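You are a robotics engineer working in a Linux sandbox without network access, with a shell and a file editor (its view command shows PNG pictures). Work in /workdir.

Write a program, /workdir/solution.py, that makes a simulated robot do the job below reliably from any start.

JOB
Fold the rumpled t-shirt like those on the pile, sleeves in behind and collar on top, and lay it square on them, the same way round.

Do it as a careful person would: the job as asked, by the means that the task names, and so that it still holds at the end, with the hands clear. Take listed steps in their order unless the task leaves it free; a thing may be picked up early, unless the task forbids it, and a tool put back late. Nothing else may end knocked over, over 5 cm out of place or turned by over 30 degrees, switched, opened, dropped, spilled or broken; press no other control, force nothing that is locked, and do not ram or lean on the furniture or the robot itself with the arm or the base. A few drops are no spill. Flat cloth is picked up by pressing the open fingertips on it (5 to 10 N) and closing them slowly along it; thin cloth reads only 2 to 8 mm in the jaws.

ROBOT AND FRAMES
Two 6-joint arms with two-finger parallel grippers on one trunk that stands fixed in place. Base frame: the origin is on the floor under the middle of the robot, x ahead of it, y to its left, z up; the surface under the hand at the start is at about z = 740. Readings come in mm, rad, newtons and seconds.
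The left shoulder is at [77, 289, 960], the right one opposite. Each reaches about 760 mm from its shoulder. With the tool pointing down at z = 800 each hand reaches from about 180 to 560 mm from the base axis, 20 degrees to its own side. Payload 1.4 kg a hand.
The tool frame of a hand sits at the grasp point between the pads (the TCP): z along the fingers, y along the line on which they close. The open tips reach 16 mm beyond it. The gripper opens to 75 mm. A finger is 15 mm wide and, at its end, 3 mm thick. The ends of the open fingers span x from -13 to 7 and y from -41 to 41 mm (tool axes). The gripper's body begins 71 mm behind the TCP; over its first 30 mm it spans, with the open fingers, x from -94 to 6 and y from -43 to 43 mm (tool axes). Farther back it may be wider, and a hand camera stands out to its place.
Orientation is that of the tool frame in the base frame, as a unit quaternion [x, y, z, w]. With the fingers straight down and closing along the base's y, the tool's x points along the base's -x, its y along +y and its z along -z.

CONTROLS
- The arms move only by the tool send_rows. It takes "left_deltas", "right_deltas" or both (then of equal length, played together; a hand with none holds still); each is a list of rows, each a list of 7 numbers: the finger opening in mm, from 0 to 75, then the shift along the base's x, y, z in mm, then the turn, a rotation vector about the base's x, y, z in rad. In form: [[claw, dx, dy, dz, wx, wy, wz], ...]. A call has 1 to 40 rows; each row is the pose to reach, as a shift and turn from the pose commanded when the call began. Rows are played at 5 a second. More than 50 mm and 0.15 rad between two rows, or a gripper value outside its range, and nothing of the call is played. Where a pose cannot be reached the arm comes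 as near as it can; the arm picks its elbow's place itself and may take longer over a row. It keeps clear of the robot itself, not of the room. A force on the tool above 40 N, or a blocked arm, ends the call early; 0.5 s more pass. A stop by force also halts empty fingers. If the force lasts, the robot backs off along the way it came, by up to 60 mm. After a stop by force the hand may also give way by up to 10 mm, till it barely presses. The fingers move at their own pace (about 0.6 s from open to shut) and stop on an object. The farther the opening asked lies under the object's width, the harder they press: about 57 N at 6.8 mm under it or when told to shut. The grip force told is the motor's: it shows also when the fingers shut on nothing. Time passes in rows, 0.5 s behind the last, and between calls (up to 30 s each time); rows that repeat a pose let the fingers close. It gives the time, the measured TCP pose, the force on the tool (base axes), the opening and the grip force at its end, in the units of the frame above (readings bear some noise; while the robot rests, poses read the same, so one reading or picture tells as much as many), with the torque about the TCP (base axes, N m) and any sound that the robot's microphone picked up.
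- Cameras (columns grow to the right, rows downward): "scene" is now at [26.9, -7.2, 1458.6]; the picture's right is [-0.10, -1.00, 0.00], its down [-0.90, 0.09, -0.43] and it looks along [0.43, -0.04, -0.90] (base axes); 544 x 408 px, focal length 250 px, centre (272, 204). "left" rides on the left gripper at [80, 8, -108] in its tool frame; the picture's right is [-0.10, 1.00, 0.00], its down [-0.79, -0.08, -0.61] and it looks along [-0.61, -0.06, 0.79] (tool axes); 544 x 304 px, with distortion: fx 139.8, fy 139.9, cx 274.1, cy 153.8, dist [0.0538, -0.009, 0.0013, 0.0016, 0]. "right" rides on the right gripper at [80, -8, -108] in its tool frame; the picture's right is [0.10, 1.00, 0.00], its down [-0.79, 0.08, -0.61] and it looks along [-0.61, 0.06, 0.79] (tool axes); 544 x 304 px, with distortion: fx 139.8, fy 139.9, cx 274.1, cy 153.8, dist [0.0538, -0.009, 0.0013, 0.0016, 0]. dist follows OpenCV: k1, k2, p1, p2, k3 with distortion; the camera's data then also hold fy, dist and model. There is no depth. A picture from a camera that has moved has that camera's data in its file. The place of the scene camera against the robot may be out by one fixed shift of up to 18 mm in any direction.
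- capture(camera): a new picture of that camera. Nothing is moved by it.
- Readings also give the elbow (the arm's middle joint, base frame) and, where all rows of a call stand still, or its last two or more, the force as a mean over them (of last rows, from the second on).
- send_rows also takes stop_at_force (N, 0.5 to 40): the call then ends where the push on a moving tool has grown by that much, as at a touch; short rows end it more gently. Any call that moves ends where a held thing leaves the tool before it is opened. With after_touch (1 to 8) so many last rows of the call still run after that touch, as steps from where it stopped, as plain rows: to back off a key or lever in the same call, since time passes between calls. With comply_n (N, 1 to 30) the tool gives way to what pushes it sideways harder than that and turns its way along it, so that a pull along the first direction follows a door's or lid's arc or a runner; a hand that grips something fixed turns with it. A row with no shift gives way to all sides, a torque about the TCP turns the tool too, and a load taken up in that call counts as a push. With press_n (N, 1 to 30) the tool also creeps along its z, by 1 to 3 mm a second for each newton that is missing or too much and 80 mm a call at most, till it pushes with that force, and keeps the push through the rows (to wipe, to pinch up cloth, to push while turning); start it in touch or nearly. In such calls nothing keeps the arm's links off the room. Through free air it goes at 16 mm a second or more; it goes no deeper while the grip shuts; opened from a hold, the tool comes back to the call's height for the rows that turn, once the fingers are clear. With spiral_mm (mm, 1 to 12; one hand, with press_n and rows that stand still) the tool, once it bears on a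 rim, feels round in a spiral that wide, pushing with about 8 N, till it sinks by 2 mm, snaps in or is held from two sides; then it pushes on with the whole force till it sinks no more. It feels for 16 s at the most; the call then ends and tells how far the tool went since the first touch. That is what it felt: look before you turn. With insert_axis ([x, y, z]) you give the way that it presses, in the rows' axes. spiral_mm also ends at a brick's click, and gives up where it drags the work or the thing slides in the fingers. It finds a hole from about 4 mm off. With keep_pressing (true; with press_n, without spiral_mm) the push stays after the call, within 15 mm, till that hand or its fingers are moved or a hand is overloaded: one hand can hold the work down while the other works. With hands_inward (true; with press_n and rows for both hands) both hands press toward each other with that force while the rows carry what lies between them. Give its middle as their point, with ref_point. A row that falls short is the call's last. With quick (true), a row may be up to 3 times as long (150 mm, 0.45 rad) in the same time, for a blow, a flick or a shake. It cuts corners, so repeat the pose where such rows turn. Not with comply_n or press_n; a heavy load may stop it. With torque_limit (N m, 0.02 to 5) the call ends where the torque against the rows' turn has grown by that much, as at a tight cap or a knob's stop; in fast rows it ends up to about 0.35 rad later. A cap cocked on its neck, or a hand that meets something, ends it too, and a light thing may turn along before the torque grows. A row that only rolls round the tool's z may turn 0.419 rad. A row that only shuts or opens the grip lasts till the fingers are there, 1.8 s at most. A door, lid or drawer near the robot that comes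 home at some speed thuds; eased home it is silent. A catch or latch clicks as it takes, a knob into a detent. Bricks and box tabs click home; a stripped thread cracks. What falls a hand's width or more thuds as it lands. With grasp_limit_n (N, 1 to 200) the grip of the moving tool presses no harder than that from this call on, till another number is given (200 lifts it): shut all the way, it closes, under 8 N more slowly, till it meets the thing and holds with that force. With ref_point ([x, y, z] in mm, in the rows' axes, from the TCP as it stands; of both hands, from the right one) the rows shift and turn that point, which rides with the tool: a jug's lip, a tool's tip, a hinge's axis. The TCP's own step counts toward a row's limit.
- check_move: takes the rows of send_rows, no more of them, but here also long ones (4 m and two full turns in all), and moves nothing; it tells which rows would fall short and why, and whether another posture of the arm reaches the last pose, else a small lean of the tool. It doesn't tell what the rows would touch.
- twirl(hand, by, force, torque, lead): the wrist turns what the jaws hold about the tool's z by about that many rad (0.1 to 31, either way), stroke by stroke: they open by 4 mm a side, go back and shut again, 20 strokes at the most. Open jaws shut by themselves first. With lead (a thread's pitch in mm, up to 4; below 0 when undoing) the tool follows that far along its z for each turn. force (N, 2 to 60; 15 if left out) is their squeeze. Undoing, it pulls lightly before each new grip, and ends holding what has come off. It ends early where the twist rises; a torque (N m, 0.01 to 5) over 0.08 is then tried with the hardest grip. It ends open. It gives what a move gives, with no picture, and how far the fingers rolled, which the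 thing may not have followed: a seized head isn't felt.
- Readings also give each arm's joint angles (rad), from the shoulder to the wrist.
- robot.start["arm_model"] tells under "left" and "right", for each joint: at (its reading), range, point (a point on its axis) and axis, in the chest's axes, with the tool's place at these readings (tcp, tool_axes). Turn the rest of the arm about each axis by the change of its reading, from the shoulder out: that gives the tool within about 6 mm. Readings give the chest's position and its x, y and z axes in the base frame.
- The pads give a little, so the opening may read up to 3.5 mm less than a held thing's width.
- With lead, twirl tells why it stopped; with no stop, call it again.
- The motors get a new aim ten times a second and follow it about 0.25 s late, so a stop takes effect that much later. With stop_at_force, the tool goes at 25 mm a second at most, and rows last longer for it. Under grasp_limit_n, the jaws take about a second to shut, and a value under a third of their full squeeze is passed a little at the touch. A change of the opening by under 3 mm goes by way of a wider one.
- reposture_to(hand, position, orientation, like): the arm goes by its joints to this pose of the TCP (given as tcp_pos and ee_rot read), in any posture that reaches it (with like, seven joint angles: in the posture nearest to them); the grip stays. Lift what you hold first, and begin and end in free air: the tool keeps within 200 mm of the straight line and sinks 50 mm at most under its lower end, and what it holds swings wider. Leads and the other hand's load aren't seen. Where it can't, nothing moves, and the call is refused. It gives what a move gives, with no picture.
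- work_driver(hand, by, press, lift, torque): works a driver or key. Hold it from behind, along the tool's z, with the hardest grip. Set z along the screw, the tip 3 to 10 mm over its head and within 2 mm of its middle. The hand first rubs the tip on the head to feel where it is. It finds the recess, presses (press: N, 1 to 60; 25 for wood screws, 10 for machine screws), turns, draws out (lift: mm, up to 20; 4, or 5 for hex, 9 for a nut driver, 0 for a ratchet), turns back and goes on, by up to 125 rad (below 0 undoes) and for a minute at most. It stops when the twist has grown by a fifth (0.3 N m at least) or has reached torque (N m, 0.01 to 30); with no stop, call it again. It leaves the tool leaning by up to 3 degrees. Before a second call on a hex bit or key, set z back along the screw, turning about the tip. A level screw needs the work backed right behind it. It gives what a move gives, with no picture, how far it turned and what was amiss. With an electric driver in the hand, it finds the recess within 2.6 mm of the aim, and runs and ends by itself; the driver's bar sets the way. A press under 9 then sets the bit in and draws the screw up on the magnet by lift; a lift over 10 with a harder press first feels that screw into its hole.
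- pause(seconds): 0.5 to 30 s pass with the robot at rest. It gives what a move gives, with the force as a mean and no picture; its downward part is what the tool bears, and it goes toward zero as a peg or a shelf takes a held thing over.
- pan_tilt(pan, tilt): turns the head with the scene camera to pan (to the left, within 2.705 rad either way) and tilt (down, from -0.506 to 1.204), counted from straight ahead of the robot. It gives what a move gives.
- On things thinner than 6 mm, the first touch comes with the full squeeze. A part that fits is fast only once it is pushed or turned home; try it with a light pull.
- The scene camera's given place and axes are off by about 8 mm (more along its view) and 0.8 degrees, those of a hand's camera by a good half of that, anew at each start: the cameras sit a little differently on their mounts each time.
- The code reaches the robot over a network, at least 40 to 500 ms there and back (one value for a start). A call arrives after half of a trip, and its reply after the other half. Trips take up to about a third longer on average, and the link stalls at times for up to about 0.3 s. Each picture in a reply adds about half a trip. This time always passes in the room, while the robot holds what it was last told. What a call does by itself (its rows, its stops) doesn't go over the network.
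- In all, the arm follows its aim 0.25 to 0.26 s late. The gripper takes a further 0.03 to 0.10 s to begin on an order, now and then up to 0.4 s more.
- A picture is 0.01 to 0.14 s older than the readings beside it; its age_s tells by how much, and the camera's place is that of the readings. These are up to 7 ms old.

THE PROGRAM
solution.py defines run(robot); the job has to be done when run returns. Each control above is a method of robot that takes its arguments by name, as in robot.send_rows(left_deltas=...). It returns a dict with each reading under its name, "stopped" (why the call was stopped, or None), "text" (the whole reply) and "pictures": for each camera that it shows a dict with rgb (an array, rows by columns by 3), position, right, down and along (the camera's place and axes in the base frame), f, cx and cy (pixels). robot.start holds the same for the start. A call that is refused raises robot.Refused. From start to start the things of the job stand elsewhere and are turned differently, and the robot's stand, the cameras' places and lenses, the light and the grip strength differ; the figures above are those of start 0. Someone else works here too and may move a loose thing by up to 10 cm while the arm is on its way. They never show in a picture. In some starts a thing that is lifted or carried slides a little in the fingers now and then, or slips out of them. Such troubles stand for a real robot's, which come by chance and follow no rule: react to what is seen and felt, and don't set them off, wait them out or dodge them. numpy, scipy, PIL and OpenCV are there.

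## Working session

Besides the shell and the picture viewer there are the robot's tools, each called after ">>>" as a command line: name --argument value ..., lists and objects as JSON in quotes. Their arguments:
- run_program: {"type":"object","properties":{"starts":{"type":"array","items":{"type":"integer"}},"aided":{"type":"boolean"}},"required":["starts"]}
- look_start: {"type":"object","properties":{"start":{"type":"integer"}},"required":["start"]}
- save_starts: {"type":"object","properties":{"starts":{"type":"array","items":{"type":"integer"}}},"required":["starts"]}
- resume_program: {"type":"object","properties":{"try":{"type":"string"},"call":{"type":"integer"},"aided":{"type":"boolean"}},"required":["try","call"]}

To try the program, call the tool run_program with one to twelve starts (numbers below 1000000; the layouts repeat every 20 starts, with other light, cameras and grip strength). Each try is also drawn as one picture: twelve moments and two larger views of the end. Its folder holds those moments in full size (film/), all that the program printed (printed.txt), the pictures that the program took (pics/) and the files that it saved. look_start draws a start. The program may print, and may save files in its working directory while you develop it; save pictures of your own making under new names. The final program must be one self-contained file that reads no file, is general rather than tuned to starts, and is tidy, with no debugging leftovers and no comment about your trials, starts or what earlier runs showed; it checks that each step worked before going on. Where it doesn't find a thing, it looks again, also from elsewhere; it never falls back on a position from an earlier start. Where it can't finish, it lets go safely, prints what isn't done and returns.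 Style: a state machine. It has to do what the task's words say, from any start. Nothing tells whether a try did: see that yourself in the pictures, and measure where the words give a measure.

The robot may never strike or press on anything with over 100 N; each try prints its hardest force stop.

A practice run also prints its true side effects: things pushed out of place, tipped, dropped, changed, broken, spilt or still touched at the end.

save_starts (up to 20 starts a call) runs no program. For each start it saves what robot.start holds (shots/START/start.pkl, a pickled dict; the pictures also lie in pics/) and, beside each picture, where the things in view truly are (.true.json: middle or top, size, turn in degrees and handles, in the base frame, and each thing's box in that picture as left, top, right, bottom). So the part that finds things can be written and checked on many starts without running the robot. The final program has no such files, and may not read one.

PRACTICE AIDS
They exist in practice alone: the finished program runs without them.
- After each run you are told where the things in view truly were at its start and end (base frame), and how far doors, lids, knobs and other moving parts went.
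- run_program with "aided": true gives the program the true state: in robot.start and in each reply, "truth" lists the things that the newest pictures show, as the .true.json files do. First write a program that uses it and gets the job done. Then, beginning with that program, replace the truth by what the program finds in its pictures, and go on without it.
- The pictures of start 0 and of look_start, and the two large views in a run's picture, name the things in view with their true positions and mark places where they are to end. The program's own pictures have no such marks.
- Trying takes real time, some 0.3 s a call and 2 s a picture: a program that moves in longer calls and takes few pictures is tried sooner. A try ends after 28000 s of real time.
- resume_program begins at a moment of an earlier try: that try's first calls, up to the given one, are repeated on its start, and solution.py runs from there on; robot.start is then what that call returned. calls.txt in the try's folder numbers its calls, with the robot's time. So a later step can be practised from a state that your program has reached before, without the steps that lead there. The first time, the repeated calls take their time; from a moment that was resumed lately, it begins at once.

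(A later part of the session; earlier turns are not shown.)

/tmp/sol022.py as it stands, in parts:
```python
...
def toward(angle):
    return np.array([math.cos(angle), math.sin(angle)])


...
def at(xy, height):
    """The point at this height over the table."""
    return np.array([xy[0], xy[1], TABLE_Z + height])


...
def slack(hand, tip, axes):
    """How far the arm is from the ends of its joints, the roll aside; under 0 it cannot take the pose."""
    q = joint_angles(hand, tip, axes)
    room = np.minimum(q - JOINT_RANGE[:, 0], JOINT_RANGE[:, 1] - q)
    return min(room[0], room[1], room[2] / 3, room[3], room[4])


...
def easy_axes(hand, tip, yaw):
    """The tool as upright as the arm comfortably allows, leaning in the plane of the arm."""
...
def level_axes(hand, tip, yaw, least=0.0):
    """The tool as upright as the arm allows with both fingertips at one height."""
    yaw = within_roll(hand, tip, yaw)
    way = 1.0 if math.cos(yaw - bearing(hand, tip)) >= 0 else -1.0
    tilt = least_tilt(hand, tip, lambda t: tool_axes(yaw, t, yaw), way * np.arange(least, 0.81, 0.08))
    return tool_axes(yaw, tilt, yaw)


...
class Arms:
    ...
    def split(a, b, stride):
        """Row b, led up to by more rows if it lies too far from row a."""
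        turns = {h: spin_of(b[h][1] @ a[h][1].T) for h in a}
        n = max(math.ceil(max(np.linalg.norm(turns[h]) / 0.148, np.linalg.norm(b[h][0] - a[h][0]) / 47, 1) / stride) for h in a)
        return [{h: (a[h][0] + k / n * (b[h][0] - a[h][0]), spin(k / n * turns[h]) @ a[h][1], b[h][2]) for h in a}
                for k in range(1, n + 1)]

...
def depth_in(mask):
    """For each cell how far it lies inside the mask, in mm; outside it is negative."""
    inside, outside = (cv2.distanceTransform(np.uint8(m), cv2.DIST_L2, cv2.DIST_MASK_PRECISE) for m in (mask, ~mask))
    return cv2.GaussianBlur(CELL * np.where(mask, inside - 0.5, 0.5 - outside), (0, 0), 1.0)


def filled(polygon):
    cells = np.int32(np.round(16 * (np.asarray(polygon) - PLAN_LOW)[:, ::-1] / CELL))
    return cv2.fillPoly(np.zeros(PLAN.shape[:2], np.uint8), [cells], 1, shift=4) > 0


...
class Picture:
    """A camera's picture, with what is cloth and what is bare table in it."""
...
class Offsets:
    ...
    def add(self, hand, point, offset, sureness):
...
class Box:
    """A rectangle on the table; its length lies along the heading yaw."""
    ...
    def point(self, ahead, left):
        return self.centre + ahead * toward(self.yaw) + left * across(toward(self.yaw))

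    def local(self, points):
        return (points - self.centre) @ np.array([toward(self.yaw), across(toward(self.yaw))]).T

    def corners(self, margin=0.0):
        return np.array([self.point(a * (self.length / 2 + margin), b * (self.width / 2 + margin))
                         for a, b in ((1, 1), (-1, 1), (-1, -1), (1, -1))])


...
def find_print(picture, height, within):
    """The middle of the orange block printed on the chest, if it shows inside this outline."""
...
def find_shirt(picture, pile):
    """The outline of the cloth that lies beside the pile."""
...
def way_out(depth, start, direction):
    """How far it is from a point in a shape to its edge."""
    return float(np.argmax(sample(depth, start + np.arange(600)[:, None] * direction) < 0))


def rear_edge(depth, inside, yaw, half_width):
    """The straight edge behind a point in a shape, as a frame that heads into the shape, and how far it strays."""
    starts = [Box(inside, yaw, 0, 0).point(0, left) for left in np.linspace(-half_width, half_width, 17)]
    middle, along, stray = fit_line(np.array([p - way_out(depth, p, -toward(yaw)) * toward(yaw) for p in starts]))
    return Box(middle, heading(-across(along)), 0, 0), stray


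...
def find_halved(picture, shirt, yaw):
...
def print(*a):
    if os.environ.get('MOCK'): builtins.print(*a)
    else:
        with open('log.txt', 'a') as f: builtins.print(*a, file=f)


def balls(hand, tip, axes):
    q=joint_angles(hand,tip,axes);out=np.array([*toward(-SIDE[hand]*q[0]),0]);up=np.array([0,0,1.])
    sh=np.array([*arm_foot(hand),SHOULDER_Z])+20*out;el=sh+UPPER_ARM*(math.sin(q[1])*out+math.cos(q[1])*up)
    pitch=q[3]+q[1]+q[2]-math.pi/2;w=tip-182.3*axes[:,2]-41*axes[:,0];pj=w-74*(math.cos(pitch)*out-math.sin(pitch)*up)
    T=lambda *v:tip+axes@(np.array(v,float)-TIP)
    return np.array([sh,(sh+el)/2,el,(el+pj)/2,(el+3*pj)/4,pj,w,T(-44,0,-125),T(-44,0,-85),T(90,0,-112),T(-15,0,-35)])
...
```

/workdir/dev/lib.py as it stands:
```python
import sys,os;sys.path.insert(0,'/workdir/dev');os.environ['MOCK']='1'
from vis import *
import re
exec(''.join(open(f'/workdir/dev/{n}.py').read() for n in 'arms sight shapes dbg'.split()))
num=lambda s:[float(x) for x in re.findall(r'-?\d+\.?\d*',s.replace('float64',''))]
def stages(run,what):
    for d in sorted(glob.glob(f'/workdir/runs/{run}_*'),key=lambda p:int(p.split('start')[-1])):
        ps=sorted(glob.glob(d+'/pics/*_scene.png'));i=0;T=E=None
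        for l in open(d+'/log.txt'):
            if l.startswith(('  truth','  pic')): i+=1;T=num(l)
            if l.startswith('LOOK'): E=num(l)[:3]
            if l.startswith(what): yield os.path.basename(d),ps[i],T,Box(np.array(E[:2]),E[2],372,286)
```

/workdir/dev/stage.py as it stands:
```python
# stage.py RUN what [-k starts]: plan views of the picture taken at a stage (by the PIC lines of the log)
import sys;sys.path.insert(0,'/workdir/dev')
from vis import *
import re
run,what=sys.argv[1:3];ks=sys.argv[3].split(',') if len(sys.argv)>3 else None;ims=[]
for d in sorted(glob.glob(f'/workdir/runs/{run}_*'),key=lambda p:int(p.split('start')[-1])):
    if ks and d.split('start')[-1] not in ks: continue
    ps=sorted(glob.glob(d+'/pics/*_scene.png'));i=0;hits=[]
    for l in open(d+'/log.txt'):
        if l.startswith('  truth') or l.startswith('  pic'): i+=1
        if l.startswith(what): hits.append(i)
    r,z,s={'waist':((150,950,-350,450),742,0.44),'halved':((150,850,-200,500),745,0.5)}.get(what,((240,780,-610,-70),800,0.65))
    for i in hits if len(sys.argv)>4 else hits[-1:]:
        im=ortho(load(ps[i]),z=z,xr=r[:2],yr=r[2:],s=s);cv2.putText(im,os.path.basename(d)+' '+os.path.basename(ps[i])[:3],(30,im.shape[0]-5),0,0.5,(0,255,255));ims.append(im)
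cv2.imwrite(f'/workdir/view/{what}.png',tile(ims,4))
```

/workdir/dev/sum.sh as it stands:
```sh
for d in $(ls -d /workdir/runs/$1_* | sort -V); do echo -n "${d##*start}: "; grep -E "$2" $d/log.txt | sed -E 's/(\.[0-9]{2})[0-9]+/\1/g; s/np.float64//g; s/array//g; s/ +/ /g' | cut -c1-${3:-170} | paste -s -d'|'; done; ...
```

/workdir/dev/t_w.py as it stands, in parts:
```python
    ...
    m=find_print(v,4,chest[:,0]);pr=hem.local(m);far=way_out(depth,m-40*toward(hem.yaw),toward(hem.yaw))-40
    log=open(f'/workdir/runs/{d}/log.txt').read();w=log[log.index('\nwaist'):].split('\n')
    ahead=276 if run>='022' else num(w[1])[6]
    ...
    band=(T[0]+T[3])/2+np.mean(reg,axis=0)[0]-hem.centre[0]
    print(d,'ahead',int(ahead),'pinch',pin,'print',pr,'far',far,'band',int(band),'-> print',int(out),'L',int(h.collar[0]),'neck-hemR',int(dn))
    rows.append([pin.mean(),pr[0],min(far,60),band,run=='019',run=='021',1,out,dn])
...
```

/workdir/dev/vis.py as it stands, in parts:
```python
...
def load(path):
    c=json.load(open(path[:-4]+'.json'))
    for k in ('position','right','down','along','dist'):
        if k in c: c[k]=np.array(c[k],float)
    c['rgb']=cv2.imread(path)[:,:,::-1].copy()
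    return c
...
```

```bash
cd /workdir && cat runs/022_start35/log.txt | cut -c1-260; ls runs/022_start35 runs/022_start35/pics
```

```text
VAR {'twist': 0.12, 'ru': 152, 'iron': 0, 'opr': 75}
  truth [[601, 40, 742], [510, -388, 742], [193, -129, 741], [246, -131, 751]] neck [265, 115, 747] top 791.0
  PILE [([404, -613, 769], -5.0), ([408, -628, 749], -7.0)]
LOOK [ 393.7 -615.8] -0.11 t 4.8
mounts {'left': array([ 5.5, -2.5, -4. ]), 'right': array([-0.5,  0. , -3. ])}
  truth [[601, 40, 742], [510, -388, 742], [193, -129, 741], [246, -131, 751]] neck [265, 115, 747] top 791.0
  PILE [([404, -613, 769], -5.0), ([408, -628, 749], -7.0)]
  moved 0.0
  PILE [([404, -613, 769], -5.0), ([408, -628, 749], -7.0)]
  reg l [0. 0.] [ -2.7 -12.4] 1.0
  PILE [([404, -613, 769], -5.0), ([408, -628, 749], -7.0)]
  reg r [ -2.  -10.4] [-8.6 -3. ] 1.0
press l [578   6 749] err [-2  2  3] F [0 0 2] open 60.0 0.1
press r [ 516 -354  749] err [-4  0  2] F [0 0 1] open 60.0 0.1
closed l [601 -10 739] err [0 0 0] F [ 2 -2 11] open 2.6 51.2
closed r [ 512 -351  741] err [0 0 0] F [5 1 8] open 3.4 51.0
  CAMLOW left 784 [578.3   6.9 775. ]
up l [578   6 775] err [-10   6 -16] F [ 8 -4 -1] open 2.6 51.2
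up r [ 516 -354  775] err [  3   0 -10] F [ 2  0 -1] open 3.4 50.9
  PILE [([404, -613, 769], -5.0), ([408, -628, 749], -7.0)]
  PILE [([404, -613, 769], -5.0), ([408, -628, 749], -7.0)]
  truth [[286, 228, 748], [290, -230, 747], [758, -254, 762], [661, 204, 741]] neck [638, 16, 742] top 789.0
  PILE [([404, -613, 769], -5.0), ([408, -628, 749], -7.0)]
LOOK [ 393.8 -615.8] -0.11 t 57.6
  reg l [ -3.  -10.7] [ -4.9 -11. ] 1.0
  reg r [-7.4 -5.7] [ -5.  -10.6] 1.0
waist [248.7 -13. ] 0.04 2.6 {'left': 208.0, 'right': 230.0}
  truth [[286, 228, 748], [290, -230, 747], [758, -254, 762], [661, 204, 741]] neck [638, 16, 742] top 789.0
  PILE [([404, -613, 769], -5.0), ([408, -628, 749], -7.0)]
  moved 0.0
  PILE [([404, -613, 769], -5.0), ([408, -628, 749], -7.0)]
  reg l [ -3.8 -11.2] [ 5.7 -6.5] 0.92
  PILE [([404, -613, 769], -5.0), ([408, -628, 749], -7.0)]
  reg r [-5.8 -7.8] [-10.9  -6.3] 1.0
press l [527 179 749] err [-16  11  -8] F [-4  1  8] open 60.0 0.0
press r [ 542 -199  749] err [ 0 -5 -3] F [-2  0  2] open 60.3 0.1
closed l [511 182 740] err [0 0 0] F [-5  0  8] open 6.2 7.9
closed r [ 541 -197  741] err [0 0 0] F [-2  0 10] open 3.3 51.5
up l [527 179 775] err [ 0  2 -9] F [ 8 -3  0] open 3.6 51.2
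up r [ 542 -199  775] err [  1   0 -10] F [ 0  1 -2] open 3.3 51.0
hang l [ 665 -129 1180] err [  1   3 -11] F [-9  4 -1] open 3.6 51.2
hang r [ 286 -214 1180] err [ 5 -5 -3] F [ 1  0 -3] open 3.3 51.2
hang span 388.4794153950817
  truth [[709, 177, 742], [333, 7, 755], [321, 46, 748], [686, 290, 741]] neck [599, 92, 745] top 808.0
  PILE [([404, -613, 769], -5.0), ([408, -628, 749], -7.0)]
LOOK [ 393.8 -615.6] -0.11 t 102.6
STROKE -1 -18 0.27 298 -> [ 475.5 -338.4] -1.0
push0 r [ 360 -790  752] err [ 0  0 -3] F [-1  3  4] open 0.0 39.3
push1 r [ 359 -388  754] err [-4 -9 -6] F [ 1 -3 -1] open 0.0 39.2
  truth [[709, 177, 742], [333, 7, 755], [321, 46, 748], [686, 290, 741]] neck [599, 92, 745] top 808.0
  PILE [([508, -360, 769], -64.0), ([496, -364, 749], -66.0)]
LOOK [ 495.2 -363.2] -1.13 t 119.8
halved [440.4 359.9] -1.17 stray 2.4 print 132 collar [329.2  42. ] -0.24 4.2 chest 196 seams [227.0, 247.0]
  truth [[709, 177, 742], [333, 7, 755], [321, 46, 748], [686, 290, 741]] neck [599, 92, 745] top 808.0
  PILE [([508, -360, 769], -64.0), ([496, -364, 749], -66.0)]
  moved 0.0
  PILE [([508, -360, 769], -64.0), ([496, -364, 749], -66.0)]
  reg l [ -3.7 -11.5] [  2.1 -16.7] 0.9
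  PILE [([508, -360, 769], -64.0), ([496, -364, 749], -66.0)]
  reg r [-5.6 -9.3] [ 3.4 -4.4] 1.0
  CAMLOW left 779 [324.9 298.8 749. ]
press l [324 298 749] err [-3  6 -8] F [0 0 2] open 66.5 0.2
press r [432  70 749] err [ 1 -8 -1] F [4 0 8] open 74.8 0.1
  CAMLOW left 779 [324.9 298.8 749. ]
closed l [334 296 737] err [0 0 0] F [-2  1 14] open 3.1 51.0
closed r [439  72 744] err [0 0 0] F [ 2  0 13] open 5.3 51.3
  CAMLOW left 777 [324.9 298.8 810. ]
up l [324 298 810] err [ 0  3 -4] F [ 0  0 -1] open 3.1 50.8
up r [432  70 810] err [ -4  -6 -16] F [ 0  0 -2] open 5.3 51.0
  truth [[681, 151, 742], [371, 20, 754], [357, 63, 749], [678, 272, 741]] neck [557, 73, 746] top 829.0
  PILE [([508, -360, 769], -64.0), ([496, -364, 749], -66.0)]
  PILE [([508, -360, 769], -64.0), ([496, -364, 749], -66.0)]
  PILE [([508, -360, 769], -64.0), ([496, -364, 749], -66.0)]
hang l [ 363 -257 1289] err [-1  3 -9] F [0 0 0] open 2.8 50.6
hang r [ 480 -491 1289] err [ -3  -7 -12] F [-3  4 -6] open 5.0 50.9
laid l [ 324 -276  805] err [-4  5 -2] F [0 0 2] open 2.8 50.7
laid r [ 440 -509  805] err [ -6  -2 -10] F [1 0 3] open 5.0 51.1
  truth [[584, -448, 781], [527, -471, 781], [556, -404, 799], [467, -392, 780]] neck [570, -500, 782] top 824.0
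  PILE [([508, -361, 769], -64.0), ([496, -364, 749], -66.0)]
PACKET Packet(far=array([-11.1, -12.2]), beyond=array([-26.2,  -7.9, -11. ,  -0. ]), creases=9.541537284851074, shift=array([ 6.9, -3.6])) with [-144.6   16. ] [7. 7.]
hang l [ 363 -257 1289] err [ -2   0 -17] F [ 4 -7  4] open 2.8 50.5
hang r [ 480 -491 1289] err [ -4  -9 -19] F [ 0  1 -3] open 5.0 50.7
laid l [ 324 -276  805] err [-3  4 -2] F [ 1 -1  1] open 2.8 50.6
laid r [ 440 -509  805] err [-5 -3 -9] F [0 1 2] open 5.0 50.8
  truth [[602, -445, 781], [528, -463, 781], [558, -399, 796], [461, -391, 780]] neck [572, -499, 782] top 823.0
  PILE [([508, -361, 769], -64.0), ([496, -364, 749], -66.0)]
PACKET Packet(far=array([-5.7, -9.8]), beyond=array([-25.3,  -4.8, -11.2,  -0.7]), creases=9.058557510375977, shift=array([8.3, 3.1])) with [-144.6   16. ] [14.7 17.7]
hang l [ 363 -257 1289] err [ -2  -2 -17] F [ 4 -8  3] open 2.6 50.8
hang r [ 480 -491 1289] err [ -7  -9 -18] F [ 0  0 -2] open 5.0 51.2
laid l [ 324 -276  805] err [-1  5 -1] F [-1  3  2] open 2.5 51.4
laid r [ 440 -509  805] err [-6 -2 -9] F [-1  0  4] open 5.0 51.3
  truth [[578, -414, 782], [521, -449, 785], [573, -404, 787], [468, -388, 780]] neck [573, -500, 782] top 821.0
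  PILE [([508, -361, 769], -64.0), ([496, -364, 749], -66.0)]
PACKET Packet(far=array([ 1.7, -2. ]), beyond=array([-25.3,   3.4, -11. ,  -0.6]), creases=8.679544448852539, shift=array([8.3, 4.3])) with [-144.6   16. ] [18.7 26.6]
  PILE [([508, -361, 769], -64.0), ([496, -364, 749], -66.0)]
  PILE [([508, -361, 769], -64.0), ([496, -364, 749], -66.0)]
  truth [[578, -414, 782], [522, -449, 785], [573, -404, 787], [468, -388, 780]] neck [574, -500, 782] top 821.0
  PILE [([508, -361, 769], -64.0), ([496, -364, 749], -66.0)]
FINAL Packet(far=array([ 2.3, -2. ]), beyond=array([-24.5,   4.1,  -7.9,   0.3]), creases=9.117008209228516, shift=array([6.8, 5.8]))
runs/022_start35:
calls.txt
film
film.png
log.txt
pics
printed.txt
solution.py

runs/022_start35/pics:
000_left.json
000_left.png
000_right.json
000_right.png
000_scene.json
000_scene.png
003_scene.json
003_scene.png
004_left.json
004_left.png
005_right.json
005_right.png
008_scene.json
008_scene.png
009_left.json
009_left.png
010_right.json
010_right.png
021_left.json
021_left.png
022_right.json
022_right.png
026_scene.json
026_scene.png
028_scene.json
028_scene.png
029_left.json
029_left.png
030_right.json
030_right.png
045_scene.json
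045_scene.png
053_scene.json
053_scene.png
055_scene.json
055_scene.png
056_left.json
056_left.png
057_right.json
057_right.png
062_scene.json
062_scene.png
063_left.json
063_left.png
064_right.json
064_right.png
070_scene.json
070_scene.png
075_scene.json
075_scene.png
080_scene.json
080_scene.png
082_left.json
082_left.png
083_right.json
083_right.png
086_scene.json
086_scene.png
```

```bash
cd /workdir && cat shots/0/pics/*scene.true.json | head -120; cat runs/022_start35/printed.txt | tail -30; tail -5 runs/022_start35/calls.txt | cut -c1-300; sh dev/sum.sh 022 "^halved|FINAL" 200
```

```text
{"time_s": 0.0, "things": [{"name": "blue t-shirt", "centre": [454.0, 0.0, 753.0], "corners": [[756.0, -97.0, 745.0], [379.0, 242.0, 758.0], [276.0, -77.0, 751.0], [616.0, -321.0, 742.0]], "top_z": 791.0, "own_corners": [[685.0, 111.0, 742.0], [616.0, -321.0, 742.0], [287.0, -79.0, 741.0], [340.0, -78.0, 751.0]], "lies_open": 0.46, "neck": [347.0, 169.0, 747.0], "box": [183, 110, 325, 244]}]}65 200.2 s capture
66 200.8 s capture
67 203.8 s send_rows
68 207.9 s send_rows
69 208.3 s capture
22: halved [442.4 355.2] -1.22 stray 2.6 print 162 collar [361.8 12. ] -0.15 6.4 chest 199 seams [215.0, 232.0]|FINAL Packet(far=([-3.8, -0.6]), beyond=([-14.7, 0.3, -2.4, 8.2]), creases=6.40, shift=([32.6, -7.6]))
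24: halved [471.8 361.8] -1.35 stray 1.3 print 115 collar [348. 64.] -0.11 7.2 chest 232 seams [244.0, 256.0]|FINAL Packet(far=([-11.8, -3.7]), beyond=([-16.8, -1. , -6.3, 1.1]), creases=10.31, shift=([ 13.6, -10.9]))
25: halved [472.5 336.3] -1.32 stray 0.4 print 161 collar [375. 20.] -0.21 8.8 chest 213 seams [241.0, 255.0]|FINAL Packet(far=([-8. , -5.4]), beyond=([-3.8, -1.2, -5.6, 10.7]), creases=4.47, shift=([18.8, -5.4]))
28: 
29: halved [445.5 351.4] -1.27 stray 1.4 print 136 collar [344.6 24. ] -0.14 4.2 chest 208 seams [220.0, 248.0]|FINAL Packet(far=([-12.6, 0.7]), beyond=([-3.7, 2.6, -6.9, 13.1]), creases=10.47, shift=([ 7.5, -14.5]))
30: halved [492. 340.9] -1.3 stray 0.7 print 142 collar [350.6 28. ] -0.21 4.0 chest 208 seams [252.0, 259.0]|FINAL Packet(far=([-27.5, -6.5]), beyond=([12.9, -5. , 24.9, 22.8]), creases=9.71, shift=([ 45.8, -29.1]))
31: 
32: 
33: halved [440.7 357.1] -1.37 stray 1.1 print 150 collar [372.7 16. ] -0.07 5.5 chest 222 seams [230.0, 245.0]|FINAL Packet(far=([ 5.6, -4. ]), beyond=([-7.5, 7.1, -7. , 15.3]), creases=4.69, shift=([ 6.9, -6.8]))
35: halved [440.4 359.9] -1.17 stray 2.4 print 132 collar [329.2 42. ] -0.24 4.2 chest 196 seams [227.0, 247.0]|FINAL Packet(far=([ 2.3, -2. ]), beyond=([-24.5, 4.1, -7.9, 0.3]), creases=9.11, shift=([6.8, 5.8]))
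38: halved [452.6 345.7] -1.21 stray 1.6 print 126 collar [343.8 2. ] -0.08 8.5 chest 216 seams [229.0, 241.0]|FINAL Packet(far=([-11.1, -3. ]), beyond=([-33.3, -2.7, -6.8, 1.7]), creases=9.88, shift=([-7.6, 4. ]))
39: halved [470.6 348.1] -1.29 stray 1.0 print 147 collar [357.9 20. ] -0.14 7.7 chest 209 seams [242.0, 249.0]|FINAL Packet(far=([-5.6, 11.6]), beyond=([-23.5, 12. , -7.6, 4.5]), creases=6.54, shift=([-0.4, -6.1]))
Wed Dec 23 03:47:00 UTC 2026
```

View /workdir/runs/022_start35/film.png

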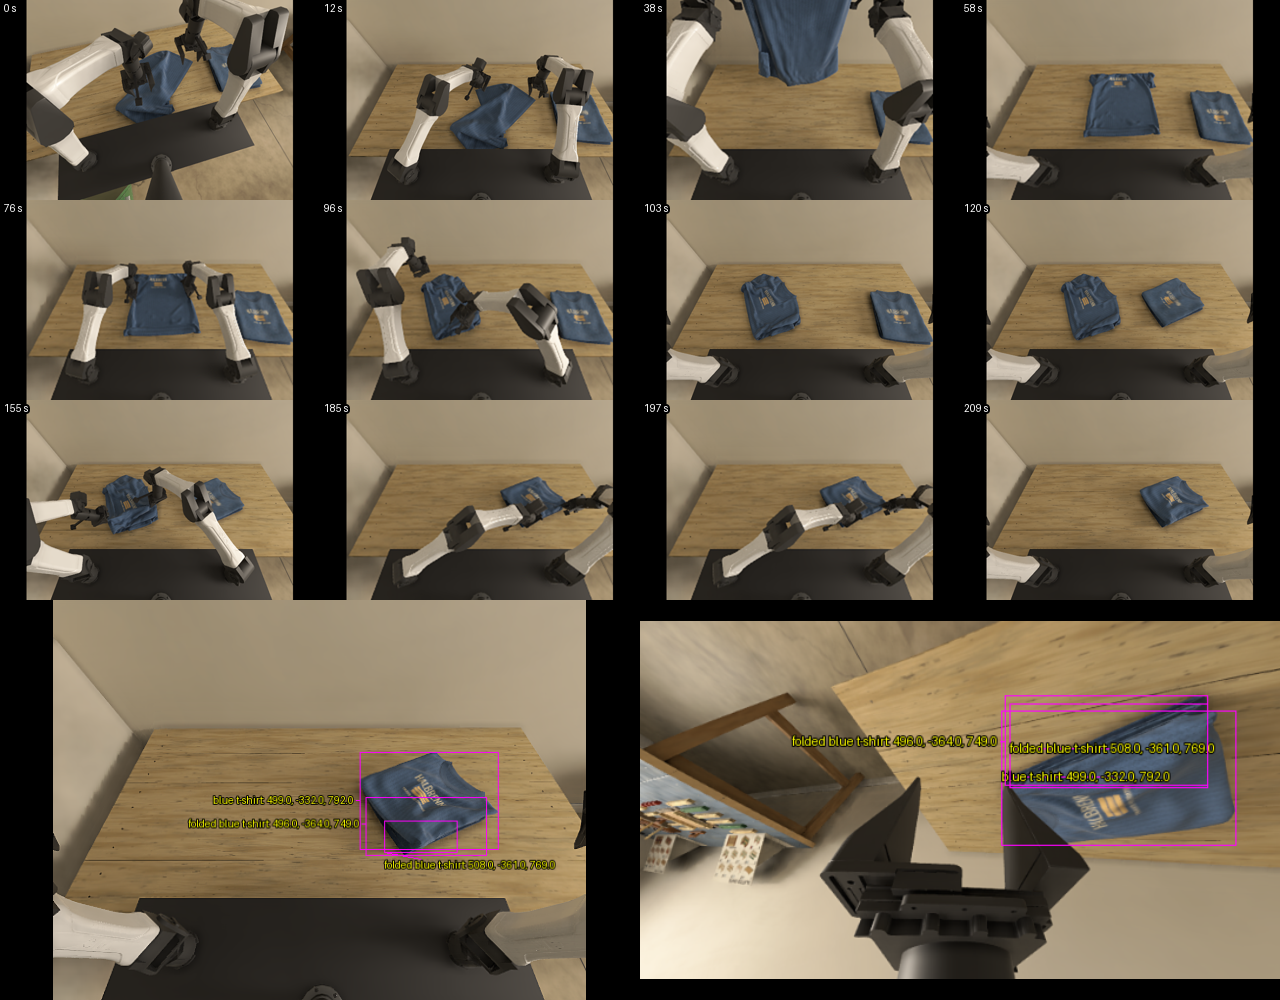

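```bash
cd /workdir/dev && cat > t_l.py <<'E'
from lib import *
import io,contextlib
np.set_printoptions(precision=0)
for run in sys.argv[1:]:
  H={d:(p,T,pile) for d,p,T,pile in stages(run,'halved')}
  for d,p,T,pile in stages(run,'waist'):
    if d not in H: continue
    v=Picture(load(p));shirt=find_shirt(v,pile);depth=depth_in(filled(shirt))
    near = shirt[shirt[:, 0] < shirt[:, 0].min() + 250]
    hem, stray = rear_edge(depth, (near.min(axis=0) + near.max(axis=0)) / 2, 0.0, 175)
    hull = cv2.convexHull(np.float32(shirt))[:, 0]
    chest = cv2.intersectConvexConvex(hull - np.float32([15, 0]), np.float32(Box(hem.point(425, 0), hem.yaw, 140, 220).corners()))[1]
    m=find_print(v,4,chest[:,0]);pr=hem.local(m);far=way_out(depth,m-40*toward(hem.yaw),toward(hem.yaw))-40
    log=open(f'/workdir/runs/{d}/log.txt').read();w=log[log.index('\nwaist'):].split('\n')
    off=np.mean([num(l)[:2] for l in w if l.startswith('  reg')][:2],axis=0)
    reg=[num(l)[2:4] for l in w if l.startswith('  reg')][:2];cl=[num(l)[:2] for l in w if l.startswith('closed')][:2]
    op=[num(l)[9] for l in w if l.startswith('up')][:2]
    pin=hem.local(np.add(reg,cl))[:,0]
    cor=hem.local(np.array([T[0:2],T[3:5]])+off)[:,0]
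    p2,T2,pile2=H[d];v2=Picture(load(p2))
    with contextlib.redirect_stdout(io.StringIO()): h=find_halved(v2,find_shirt(v2,pile2),-1.35)
    c2=h.fold.local(np.array([T2[0:2],T2[3:5],T2[12:14]])+off)
    print(d,'pin',pin,'band',cor,'v',pin+np.abs(cor),'print',int(pr[0]),'pr-pin',int(pr[0]-pin.mean()),'far',int(far),op,'-> print',int(h.collar[0]-h.chest),'L',int(h.collar[0]),'hemL',c2[0],'hemR',c2[1],'neck',c2[2])
E
python3 t_l.py 019 020 021 022; python3 stage.py 022 halved
```

```text
019_start0 pin [266. 263.] band [52. 10.] v [318. 272.] print 411 pr-pin 147 far 91 [3.6, 3.0] -> print 155 L 324 hemL [224. 166.] hemR [ 235. -229.] neck [312.  21.]
019_start1 pin [279. 280.] band [47. 24.] v [326. 304.] print 428 pr-pin 149 far 84 [3.0, 3.4] -> print 153 L 341 hemL [249. 187.] hemR [ 253. -234.] neck [324.   3.]
019_start3 pin [274. 280.] band [39. 25.] v [313. 305.] print 420 pr-pin 143 far -21 [3.6, 3.4] -> print 149 L 340 hemL [215. 200.] hemR [ 277. -215.] neck [316.  10.]
019_start6 pin [251. 254.] band [55. 10.] v [305. 263.] print 401 pr-pin 149 far 118 [3.7, 3.1] -> print 152 L 358 hemL [267. 186.] hemR [ 233. -268.] neck [342.  24.]
019_start7 pin [276. 281.] band [31.  7.] v [307. 288.] print 436 pr-pin 158 far -27 [3.2, 3.2] -> print 158 L 370 hemL [226. 192.] hemR [ 233. -208.] neck [356.   3.]
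019_start8 pin [277. 277.] band [34. 45.] v [310. 322.] print 438 pr-pin 161 far -28 [3.0, 3.3] -> print 126 L 323 hemL [191. 185.] hemR [ 232. -219.] neck [295. -42.]
019_start9 pin [282. 284.] band [14. 35.] v [296. 319.] print 445 pr-pin 162 far -31 [3.1, 4.3] -> print 163 L 374 hemL [293. 228.] hemR [ 271. -215.] neck [349. -11.]
019_start10 pin [275. 279.] band [41. 18.] v [316. 297.] print 424 pr-pin 147 far -27 [3.8, 3.5] -> print 137 L 318 hemL [265. 125.] hemR [ 290. -260.] neck [301.  -3.]
019_start11 pin [278. 281.] band [28. 42.] v [306. 322.] print 420 pr-pin 140 far -26 [3.0, 3.8] -> print 143 L 365 hemL [291. 215.] hemR [ 285. -220.] neck [345.   2.]
019_start14 pin [274. 276.] band [29. 24.] v [303. 300.] print 428 pr-pin 154 far -24 [3.3, 4.0] -> print 160 L 338 hemL [201. 178.] hemR [ 260. -223.] neck [314.   6.]
019_start16 pin [276. 272.] band [17. 27.] v [293. 299.] print 452 pr-pin 178 far -30 [2.9, 2.9] -> print 174 L 365 hemL [207. 158.] hemR [ 239. -246.] neck [346.  -3.]
019_start17 pin [278. 277.] band [28. 40.] v [306. 316.] print 415 pr-pin 138 far -27 [3.0, 3.0] -> print 126 L 314 hemL [196. 212.] hemR [ 240. -184.] neck [269.  -3.]
020_start0 pin [276. 273.] band [36. 21.] v [311. 294.] print 422 pr-pin 148 far -30 [3.2, 3.1] -> print 146 L 365 hemL [269. 207.] hemR [ 267. -222.] neck [353.   8.]
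020_start1 pin [283. 286.] band [54. 23.] v [337. 309.] print 433 pr-pin 148 far -28 [3.0, 3.0] -> print 136 L 343 hemL [240. 195.] hemR [ 229. -218.] neck [324.   7.]
020_start3 pin [285. 291.] band [43. 27.] v [329. 317.] print 428 pr-pin 140 far -27 [3.6, 3.0] -> print 137 L 343 hemL [262. 185.] hemR [ 327. -245.] neck [286.   1.]
020_start6 pin [282. 285.] band [53. 16.] v [334. 301.] print 429 pr-pin 146 far -24 [4.1, 3.4] -> print 158 L 361 hemL [285. 161.] hemR [ 275. -224.] neck [345.  18.]
020_start7 pin [287. 288.] band [18. 12.] v [305. 300.] print 432 pr-pin 144 far -27 [3.2, 3.6] -> print 154 L 327 hemL [205. 157.] hemR [ 267. -240.] neck [311. -18.]
020_start8 pin [290. 288.] band [28. 43.] v [318. 332.] print 437 pr-pin 147 far -27 [3.3, 3.7] -> print 160 L 318 hemL [171. 179.] hemR [ 242. -206.] neck [290. -11.]
020_start9 pin [297. 301.] band [19. 31.] v [315. 332.] print 445 pr-pin 146 far -34 [3.1, 3.5] -> print 128 L 354 hemL [296. 199.] hemR [ 309. -220.] neck [319.  17.]
020_start10 pin [275. 277.] band [50. 12.] v [325. 289.] print 416 pr-pin 141 far -27 [5.9, 3.1] -> print 148 L 322 hemL [225. 151.] hemR [ 256. -262.] neck [309.   3.]
020_start11 pin [272. 273.] band [38. 32.] v [309. 305.] print 419 pr-pin 147 far -30 [3.2, 2.9] -> print 139 L 302 hemL [224. 176.] hemR [ 231. -237.] neck [269.  11.]
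020_start14 pin [290. 290.] band [22. 29.] v [313. 319.] print 439 pr-pin 149 far -31 [3.5, 3.3] -> print 149 L 318 hemL [207. 120.] hemR [ 258. -254.] neck [291. -31.]
020_start16 pin [299. 295.] band [15. 14.] v [314. 309.] print 448 pr-pin 151 far -30 [2.9, 3.5] -> print 142 L 364 hemL [286. 201.] hemR [ 262. -223.] neck [345. -10.]
020_start17 pin [277. 280.] band [10. 39.] v [287. 319.] print 424 pr-pin 145 far -26 [3.8, 3.0] -> print 131 L 295 hemL [129. 185.] hemR [ 231. -232.] neck [267.  -7.]
021_start0 pin [277. 278.] band [38. 16.] v [315. 294.] print 426 pr-pin 149 far -30 [3.6, 3.4] -> print 158 L 372 hemL [228. 138.] hemR [ 280. -237.] neck [357. -11.]
021_start1 pin [283. 281.] band [45. 19.] v [328. 301.] print 430 pr-pin 148 far -31 [3.4, 3.4] -> print 149 L 347 hemL [248. 141.] hemR [ 300. -233.] neck [328.  27.]
021_start3 pin [279. 279.] band [41. 36.] v [320. 315.] print 427 pr-pin 148 far -34 [3.2, 2.3] -> print 142 L 379 hemL [285. 168.] hemR [ 301. -233.] neck [363.  13.]
021_start7 pin [289. 290.] band [14. 13.] v [303. 303.] print 435 pr-pin 146 far -27 [3.6, 3.2] -> print 151 L 366 hemL [280. 178.] hemR [ 291. -227.] neck [354.  -0.]
021_start8 pin [298. 296.] band [10. 60.] v [308. 356.] print 448 pr-pin 151 far -27 [3.3, 4.1] -> print 153 L 361 hemL [278. 220.] hemR [ 319. -209.] neck [332.  -4.]
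021_start9 pin [299. 301.] band [23. 20.] v [322. 320.] print 462 pr-pin 162 far -24 [3.1, 4.3] -> print 135 L 355 hemL [278. 195.] hemR [ 302. -195.] neck [329.   9.]
021_start10 pin [277. 280.] band [37. 12.] v [314. 293.] print 424 pr-pin 145 far -31 [5.2, 3.8] -> print 131 L 346 hemL [297. 191.] hemR [ 313. -261.] neck [336.   4.]
021_start11 pin [277. 279.] band [30. 42.] v [306. 322.] print 424 pr-pin 146 far -31 [3.4, 3.4] -> print 116 L 361 hemL [302. 218.] hemR [ 338. -226.] neck [318.  23.]
021_start14 pin [283. 284.] band [40. 11.] v [323. 295.] print 432 pr-pin 148 far -28 [3.7, 3.7] -> print 137 L 354 hemL [263. 204.] hemR [ 321. -216.] neck [340.  15.]
021_start16 pin [297. 295.] band [16. 17.] v [313. 312.] print 448 pr-pin 152 far -35 [2.9, 4.5] -> print 125 L 365 hemL [318. 204.] hemR [ 315. -243.] neck [328.   6.]
021_start17 pin [257. 256.] band [33. 26.] v [290. 281.] print 404 pr-pin 148 far 82 [3.0, 3.0] -> print 138 L 352 hemL [266. 225.] hemR [ 301. -227.] neck [335.  12.]
022_start22 pin [271. 274.] band [11. 21.] v [282. 295.] print 445 pr-pin 173 far -30 [3.5, 3.6] -> print 162 L 361 hemL [234. 191.] hemR [ 273. -248.] neck [341.   8.]
022_start24 pin [269. 272.] band [79. 38.] v [348. 310.] print 390 pr-pin 120 far 105 [3.3, 3.0] -> print 115 L 347 hemL [310. 178.] hemR [ 318. -252.] neck [308.  23.]
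022_start25 pin [272. 272.] band [33. 25.] v [305. 297.] print 437 pr-pin 164 far -27 [3.5, 3.2] -> print 161 L 375 hemL [272. 190.] hemR [ 291. -244.] neck [363.  17.]
022_start29 pin [279. 278.] band [26. 37.] v [305. 315.] print 412 pr-pin 134 far -21 [3.5, 3.2] -> print 136 L 344 hemL [267. 189.] hemR [ 303. -250.] neck [316.  21.]
022_start30 pin [284. 277.] band [35. 32.] v [319. 309.] print 435 pr-pin 155 far -26 [3.5, 3.7] -> print 142 L 350 hemL [299. 210.] hemR [ 310. -261.] neck [336.   8.]
022_start33 pin [274. 275.] band [34. 31.] v [308. 305.] print 409 pr-pin 135 far 106 [3.2, 3.2] -> print 150 L 372 hemL [283. 221.] hemR [ 297. -247.] neck [357.  21.]
022_start35 pin [275. 274.] band [42. 28.] v [317. 301.] print 407 pr-pin 132 far 102 [3.6, 3.3] -> print 132 L 330 hemL [281. 168.] hemR [ 290. -245.] neck [316.  33.]
022_start38 pin [279. 277.] band [32. 27.] v [310. 304.] print 427 pr-pin 149 far -31 [3.2, 3.2] -> print 126 L 343 hemL [278. 208.] hemR [ 312. -242.] neck [317.   9.]
022_start39 pin [271. 274.] band [37. 10.] v [308. 284.] print 425 pr-pin 152 far -29 [3.7, 3.3] -> print 147 L 357 hemL [276. 215.] hemR [ 305. -252.] neck [344.  16.]
```

View /workdir/view/halved.png

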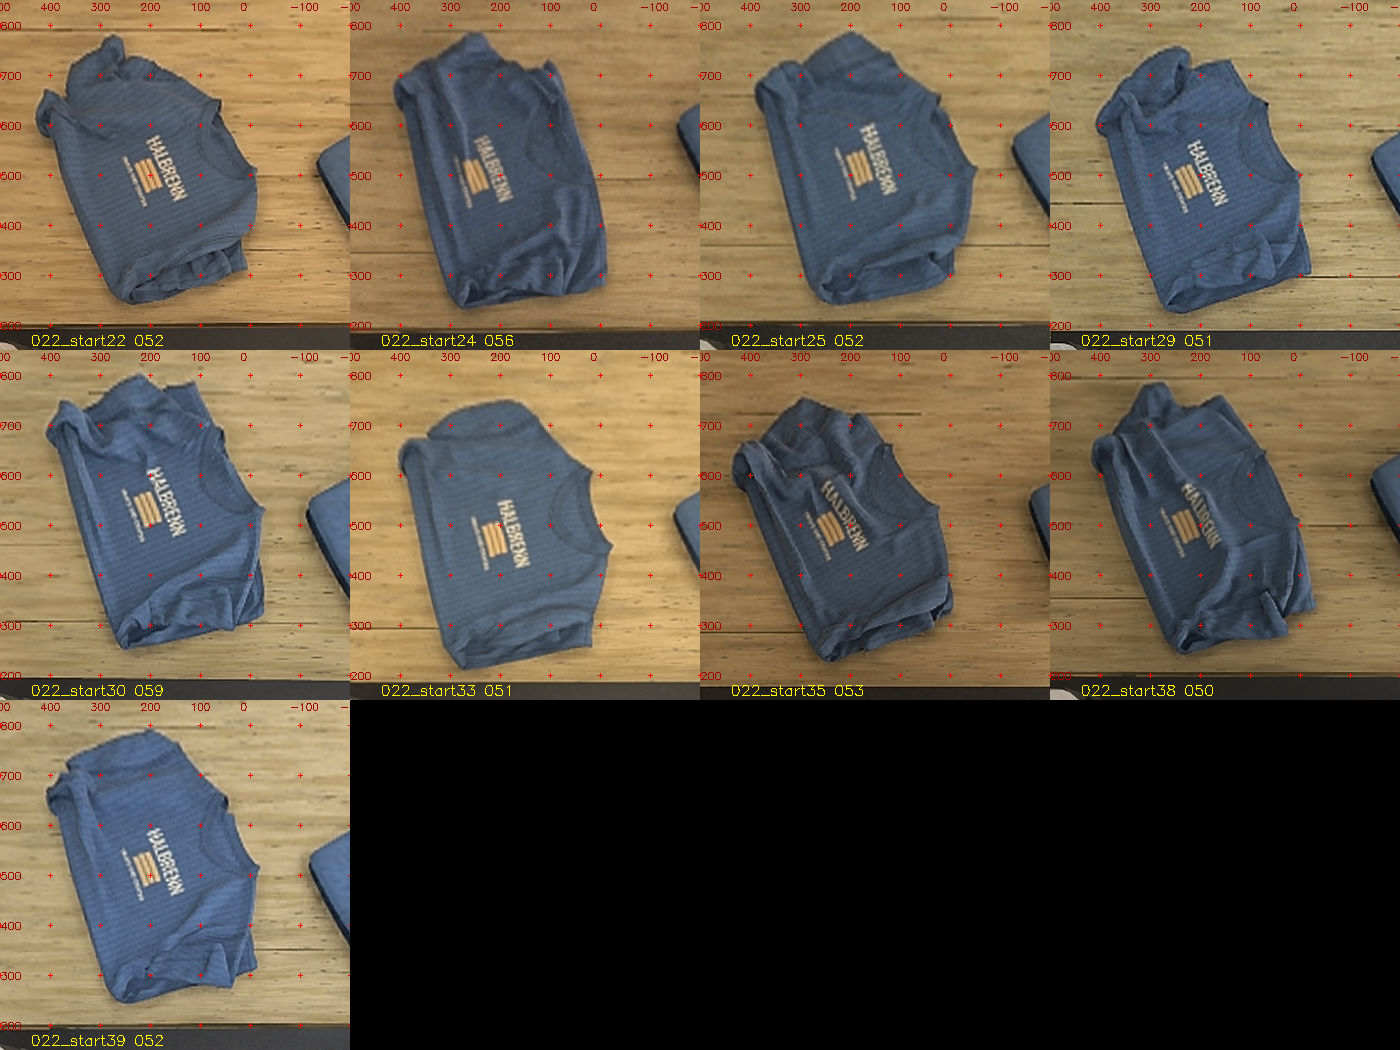

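```bash
cd /workdir && sh dev/sum.sh 022 "VAR|hang span" 200; for k in 24 38 33; do grep -A12 "^waist" runs/022_start$k/log.txt | grep -E "reg|press" ; grep -B1 -A6 "hang span" runs/022_start$k/log.txt | cut -c1-200; done; ls runs/022_start24/film; cat runs/022_start24/calls.txt | sed -n 20,45p | paste -s
```

```text
22: VAR {'twist': 0.12, 'ru': 139, 'iron': 20, 'opr': 75}|hang span 384.52
24: VAR {'twist': 0, 'ru': 152, 'iron': 20, 'opr': 75}|hang span 413.63
25: VAR {'twist': 0, 'ru': 139, 'iron': 10, 'opr': 75}|hang span 392.44
28: VAR {'twist': 0, 'ru': 139, 'iron': 0, 'opr': 75}
29: VAR {'twist': 0.12, 'ru': 139, 'iron': 10, 'opr': 75}|hang span 386.88
30: VAR {'twist': 0, 'ru': 152, 'iron': 10, 'opr': 62}|hang span 415.66
31: VAR {'twist': 0.12, 'ru': 139, 'iron': 20, 'opr': 75}
32: VAR {'twist': 0, 'ru': 152, 'iron': 10, 'opr': 62}
33: VAR {'twist': 0, 'ru': 139, 'iron': 10, 'opr': 75}|hang span 396.45
35: VAR {'twist': 0.12, 'ru': 152, 'iron': 0, 'opr': 75}|hang span 388.47
38: VAR {'twist': 0.12, 'ru': 139, 'iron': 10, 'opr': 75}|hang span 400.04
39: VAR {'twist': 0, 'ru': 139, 'iron': 20, 'opr': 62}|hang span 402.70
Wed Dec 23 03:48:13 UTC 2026
  reg l [-0.9 16.4] [ 2.2 18.8] 0.98
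  reg r [ 2.9 12.5] [ 1.8 12.2] 1.0
press l [526 207 749] err [-15  13  -7] F [ 0  1 12] open 59.7 0.0
press r [ 536 -189  749] err [-2 -9 -3] F [-3 -1  0] open 59.7 0.1
hang r [ 265 -214 1180] err [ 8 -5 -1] F [ 1  2 -3] open 3.0 54.9
hang span 413.63937201439376
  GAP 16 [3 1 9] [658.6 356.6 827. ] [255. 266. 827.]
  truth [[711, 82, 750], [292, -17, 742], [304, 60, 755], [696, 235, 741]] neck [559, 51, 753] top 784.0
  PILE [([512, -533, 769], -9.0), ([515, -542, 749], -12.0)]
LOOK [ 508.9 -518.1] -0.18 t 90.3
STROKE -1 -26 0.41 187 -> [ 540.3 -338.4] -0.99
push0 r [ 446 -704  752] err [ 1 -2 -4] F [-2  2  1] open 0.0 42.6
  reg l [10.6 -7.8] [10.7 -7.1] 1.0
  reg r [  8.4 -11.4] [  4.4 -14. ] 1.0
press l [538 190 749] err [-21  11 -10] F [-3  3 17] open 59.4 0.2
press r [ 549 -193  749] err [-2 -4 -4] F [-1 -1  1] open 59.8 0.1
hang r [ 277 -214 1180] err [ 8 -4 -2] F [ 1  1 -3] open 3.2 50.9
hang span 400.0445832374949
  truth [[736, 168, 742], [326, -21, 742], [324, 62, 772], [733, 285, 741]] neck [563, 62, 746] top 788.0
  PILE [([501, -540, 769], 7.0), ([506, -540, 749], 5.0)]
LOOK [ 506.2 -547.1] 0.1 t 80.0
STROKE -1 -52 0.3 221 -> [ 537.  -338.3] -1.0
push0 r [ 465 -721  752] err [ 2 -1 -2] F [0 0 2] open 0.0 43.2
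push1 r [ 388 -354  754] err [-2 -7 -7] F [ 3 -2 -2] open 0.0 43.4
  reg l [3.1 6.9] [3.1 9.5] 1.0
  reg r [4.7 9.2] [8.5 8.6] 1.0
press l [534 185 749] err [-8  8 -5] F [0 1 2] open 60.0 0.0
press r [ 541 -201  749] err [-1 -5 -3] F [-3  0  1] open 59.9 0.0
hang r [ 280 -214 1180] err [ 6 -4 -2] F [ 2  0 -3] open 3.2 59.3
hang span 396.45823334053995
  GAP 15 [3 1 9] [641.8 352.8 827. ] [255. 266. 827.]
  truth [[711, 117, 742], [255, 8, 746], [267, 71, 760], [673, 214, 745]] neck [530, 4, 742] top 786.0
  PILE [([445, -521, 769], 6.0), ([450, -523, 749], 4.0)]
LOOK [ 445.2 -509.9] 0.09 t 99.4
STROKE -1 -74 0.28 183 -> [ 476.1 -338.3] -1.0
push0 r [ 380 -708  752] err [ 1 -1 -3] F [-3  3  1] open 0.0 43.6
00_0s.png
01_11s.png
02_33s.png
03_54s.png
04_67s.png
05_80s.png
06_101s.png
07_107s.png
08_128s.png
09_146s.png
10_158s.png
11_171s.png
20 49.5 s capture	21 50.0 s capture	22 51.4 s send_rows	23 53.8 s send_rows	24 54.1 s capture	25 58.5 s send_rows	26 58.9 s capture	27 59.4 s capture	28 59.9 s capture	29 61.8 s send_rows	30 66.7 s send_rows	31 68.1 s send_rows	32 74.8 s send_rows	33 80.4 s send_rows	34 82.7 s send_rows	35 84.4 s send_rows	36 86.7 s send_rows	37 90.3 s send_rows	38 90.7 s capture	39 95.5 s send_rows	40 100.6 s send_rows	41 101.6 s send_rows	42 103.3 s send_rows	43 107.0 s send_rows	44 107.4 s capture	45 112.4 s send_rows
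```

```bash
cd /workdir/dev && cat > t_b.py <<'E'
from lib import *
np.set_printoptions(precision=0)
for run in sys.argv[1:]:
  for d,p,T,pile in stages(run,'waist'):
    log=open(f'/workdir/runs/{d}/log.txt').read();w=log[log.index('\nwaist'):].split('\n')
    off=np.mean([num(l)[:2] for l in w if l.startswith('  reg')][:2],axis=0)
    print(d,np.array(T[0:6]),'edge',int(num(w[1])[0]-off[0]),num(w[1])[2:4],'neck',np.array(T[12:15]),[l[:60] for l in w if l.startswith(('press l','closed l'))][:2])
E
python3 t_b.py 021 022; python3 stage.py 022 waist; cd ..; python3 - <<'E'
import sys;sys.path.insert(0,'/workdir/dev')
from lib import *
for x in (240,255,270,285):
  for y in (210,240):
    tip=at([x,y],22);a=easy_axes('left',tip,0.0);print(x,y,a[:,2],round(slack('left',tip,a),2),balls('left',tip,a)[9])
for x in (525,545,565,580):
    tip=at([x,190],10);a=level_axes('left',tip,0.0);print(x,a[:,2]*100,round(slack('left',tip,a),2))
E
```

```text
021_start0 [ 278.  242.  749.  287. -226.  744.] edge 255 [0.07, 2.8] neck [599.   6. 742.] ['press l [542 199 749] err [-19  12  -9] F [-1  3 15] open 59', 'closed l [523 205 740] err [0 0 0] F [-8  0  8] open 7.0 6.6']
021_start1 [ 284.  228.  745.  275. -225.  750.] edge 247 [0.04, 1.6] neck [614.  -7. 742.] ['press l [539 186 749] err [-18  10  -9] F [ 1  1 13] open 60', 'closed l [522 189 740] err [0 0 0] F [3 0 8] open 3.4 54.9']
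021_start3 [ 287.  223.  752.  308. -229.  742.] edge 258 [0.06, 2.8] neck [632. -56. 741.] ['press l [539 179 749] err [-10   6  -6] F [0 0 5] open 60.0 ', 'closed l [529 180 741] err [0 0 0] F [-7  1  8] open 3.2 52.']
021_start7 [ 264.  218.  746.  275. -223.  759.] edge 255 [0.03, 0.7] neck [607.   8. 742.] ['press l [551 186 749] err [-15   6  -8] F [6 0 8] open 59.6 ', 'closed l [536 185 740] err [0 0 0] F [-9  0  7] open 3.6 55.']
021_start8 [ 254.  225.  752.  299. -219.  755.] edge 241 [-0.01, 3.4] neck [599. -69. 742.] ['press l [559 168 749] err [-20   6  -8] F [-4  2 17] open 59', 'closed l [540 170 741] err [0 0 0] F [0 0 9] open 3.3 58.0']
021_start9 [ 272.  235.  756.  281. -165.  766.] edge 255 [0.03, 2.2] neck [584. -58. 742.] ['press l [573 198 749] err [-16   8  -4] F [-3  1 13] open 60', 'closed l [559 203 746] err [0 0 0] F [ 3 -1  4] open 3.1 41.']
021_start10 [ 290.  307.  755.  289. -147.  742.] edge 264 [0.05, 3.0] neck [640. 132. 742.] ['press l [528 292 749] err [-3  6 -3] F [0 0 1] open 59.5 0.0', 'closed l [526 293 741] err [0 0 0] F [-5 -1  8] open 5.6 7.8']
021_start11 [ 275.  217.  752.  300. -227.  755.] edge 251 [0.03, 2.0] neck [597. -52. 742.] ['press l [540 183 749] err [-16   8  -7] F [-3  2 10] open 59', 'closed l [524 183 742] err [0 0 0] F [-5  0  2] open 3.4 53.']
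021_start14 [ 291.  218.  743.  286. -222.  760.] edge 263 [0.06, 2.8] neck [625. -55. 742.] ['press l [554 176 749] err [-20   7  -8] F [ 4  0 14] open 60', 'closed l [535 178 740] err [0 0 0] F [-3  0  9] open 3.7 53.']
021_start16 [ 260.  218.  745.  266. -228.  753.] edge 246 [0.01, 1.1] neck [591. -42. 742.] ['press l [567 191 749] err [-20   2  -7] F [ 3  0 13] open 59', 'closed l [549 188 741] err [0 0 0] F [-1  0  9] open 2.9 58.']
021_start17 [ 277.  215.  747.  290. -227.  752.] edge 254 [0.05, 3.2] neck [611. -57. 742.] ['press l [521 181 749] err [-11   5  -8] F [-1  0  5] open 59', 'closed l [510 179 740] err [0 0 0] F [ 7 -1 11] open 3.0 60.']
022_start22 [ 276.  225.  761.  292. -221.  752.] edge 267 [0.01, 0.7] neck [592. -51. 742.] ['press l [555 175 749] err [-17   4  -7] F [ 0  0 12] open 59', 'closed l [539 172 741] err [0 0 0] F [-2  0  9] open 6.4 6.4']
022_start24 [ 321.  220.  754.  300. -228.  749.] edge 251 [0.04, 3.2] neck [637.  18. 742.] ['press l [526 207 749] err [-15  13  -7] F [ 0  1 12] open 59', 'closed l [510 215 740] err [0 0 0] F [0 0 8] open 3.3 40.2']
022_start25 [ 282.  206.  746.  291. -240.  746.] edge 256 [0.04, 2.2] neck [614. -22. 742.] ['press l [530 170 749] err [-12   9  -6] F [0 0 5] open 59.8 ', 'closed l [518 171 740] err [0 0 0] F [0 0 9] open 6.9 7.2']
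022_start29 [ 284.  242.  745.  302. -214.  746.] edge 261 [0.02, 1.6] neck [626. -60. 742.] ['press l [553 170 749] err [-7  6 -3] F [5 0 9] open 59.8 0.1', 'closed l [545 173 743] err [0 0 0] F [ 5 -2 10] open 3.5 53.']
022_start30 [ 288.  302.  749.  296. -152.  752.] edge 258 [0.02, 2.7] neck [636. 104. 742.] ['press l [529 278 749] err [-3  6 -3] F [-2  0  2] open 60.5 ', 'closed l [525 278 741] err [0 0 0] F [-7  0  7] open 3.5 57.']
022_start33 [ 284.  231.  751.  301. -217.  747.] edge 260 [0.04, 2.4] neck [667. -27. 742.] ['press l [534 185 749] err [-8  8 -5] F [0 1 2] open 60.0 0.0', 'closed l [527 187 741] err [0 0 0] F [-1 -1  8] open 5.8 6.0']
022_start35 [ 286.  228.  748.  290. -230.  747.] edge 253 [0.04, 2.6] neck [638.  16. 742.] ['press l [527 179 749] err [-16  11  -8] F [-4  1  8] open 60', 'closed l [511 182 740] err [0 0 0] F [-5  0  8] open 6.2 7.9']
022_start38 [ 270.  217.  751.  290. -222.  751.] edge 250 [0.06, 1.7] neck [579. -41. 742.] ['press l [538 190 749] err [-21  11 -10] F [-3  3 17] open 59', 'closed l [517 196 740] err [0 0 0] F [-7  0  8] open 3.2 53.']
022_start39 [ 278.  220.  749.  286. -229.  745.] edge 258 [0.08, 1.4] neck [597.  -3. 742.] ['press l [530 188 749] err [-16   7  -8] F [3 0 8] open 59.9 ', 'closed l [513 189 739] err [0 0 0] F [ 4 -1  9] open 3.7 36.']
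240 210 [ 0.  0. -1.] 0.19 [147. 210. 890.]
240 240 [ 0.  0. -1.] 0.18 [147. 240. 890.]
255 210 [ 0.  0. -1.] 0.21 [162. 210. 890.]
255 240 [ 0.  0. -1.] 0.2 [162. 240. 890.]
270 210 [ 0.  0. -1.] 0.23 [177. 210. 890.]
270 240 [ 0.  0. -1.] 0.22 [177. 240. 890.]
285 210 [ 0.  0. -1.] 0.25 [192. 210. 890.]
285 240 [ 0.  0. -1.] 0.24 [192. 240. 890.]
525 [  3.4   0.  -99.9] 0.15
545 [ 11.2  -0.  -99.4] 0.15
565 [ 18.8  -0.  -98.2] 0.15
580 [ 24.1   0.  -97. ] 0.15
```

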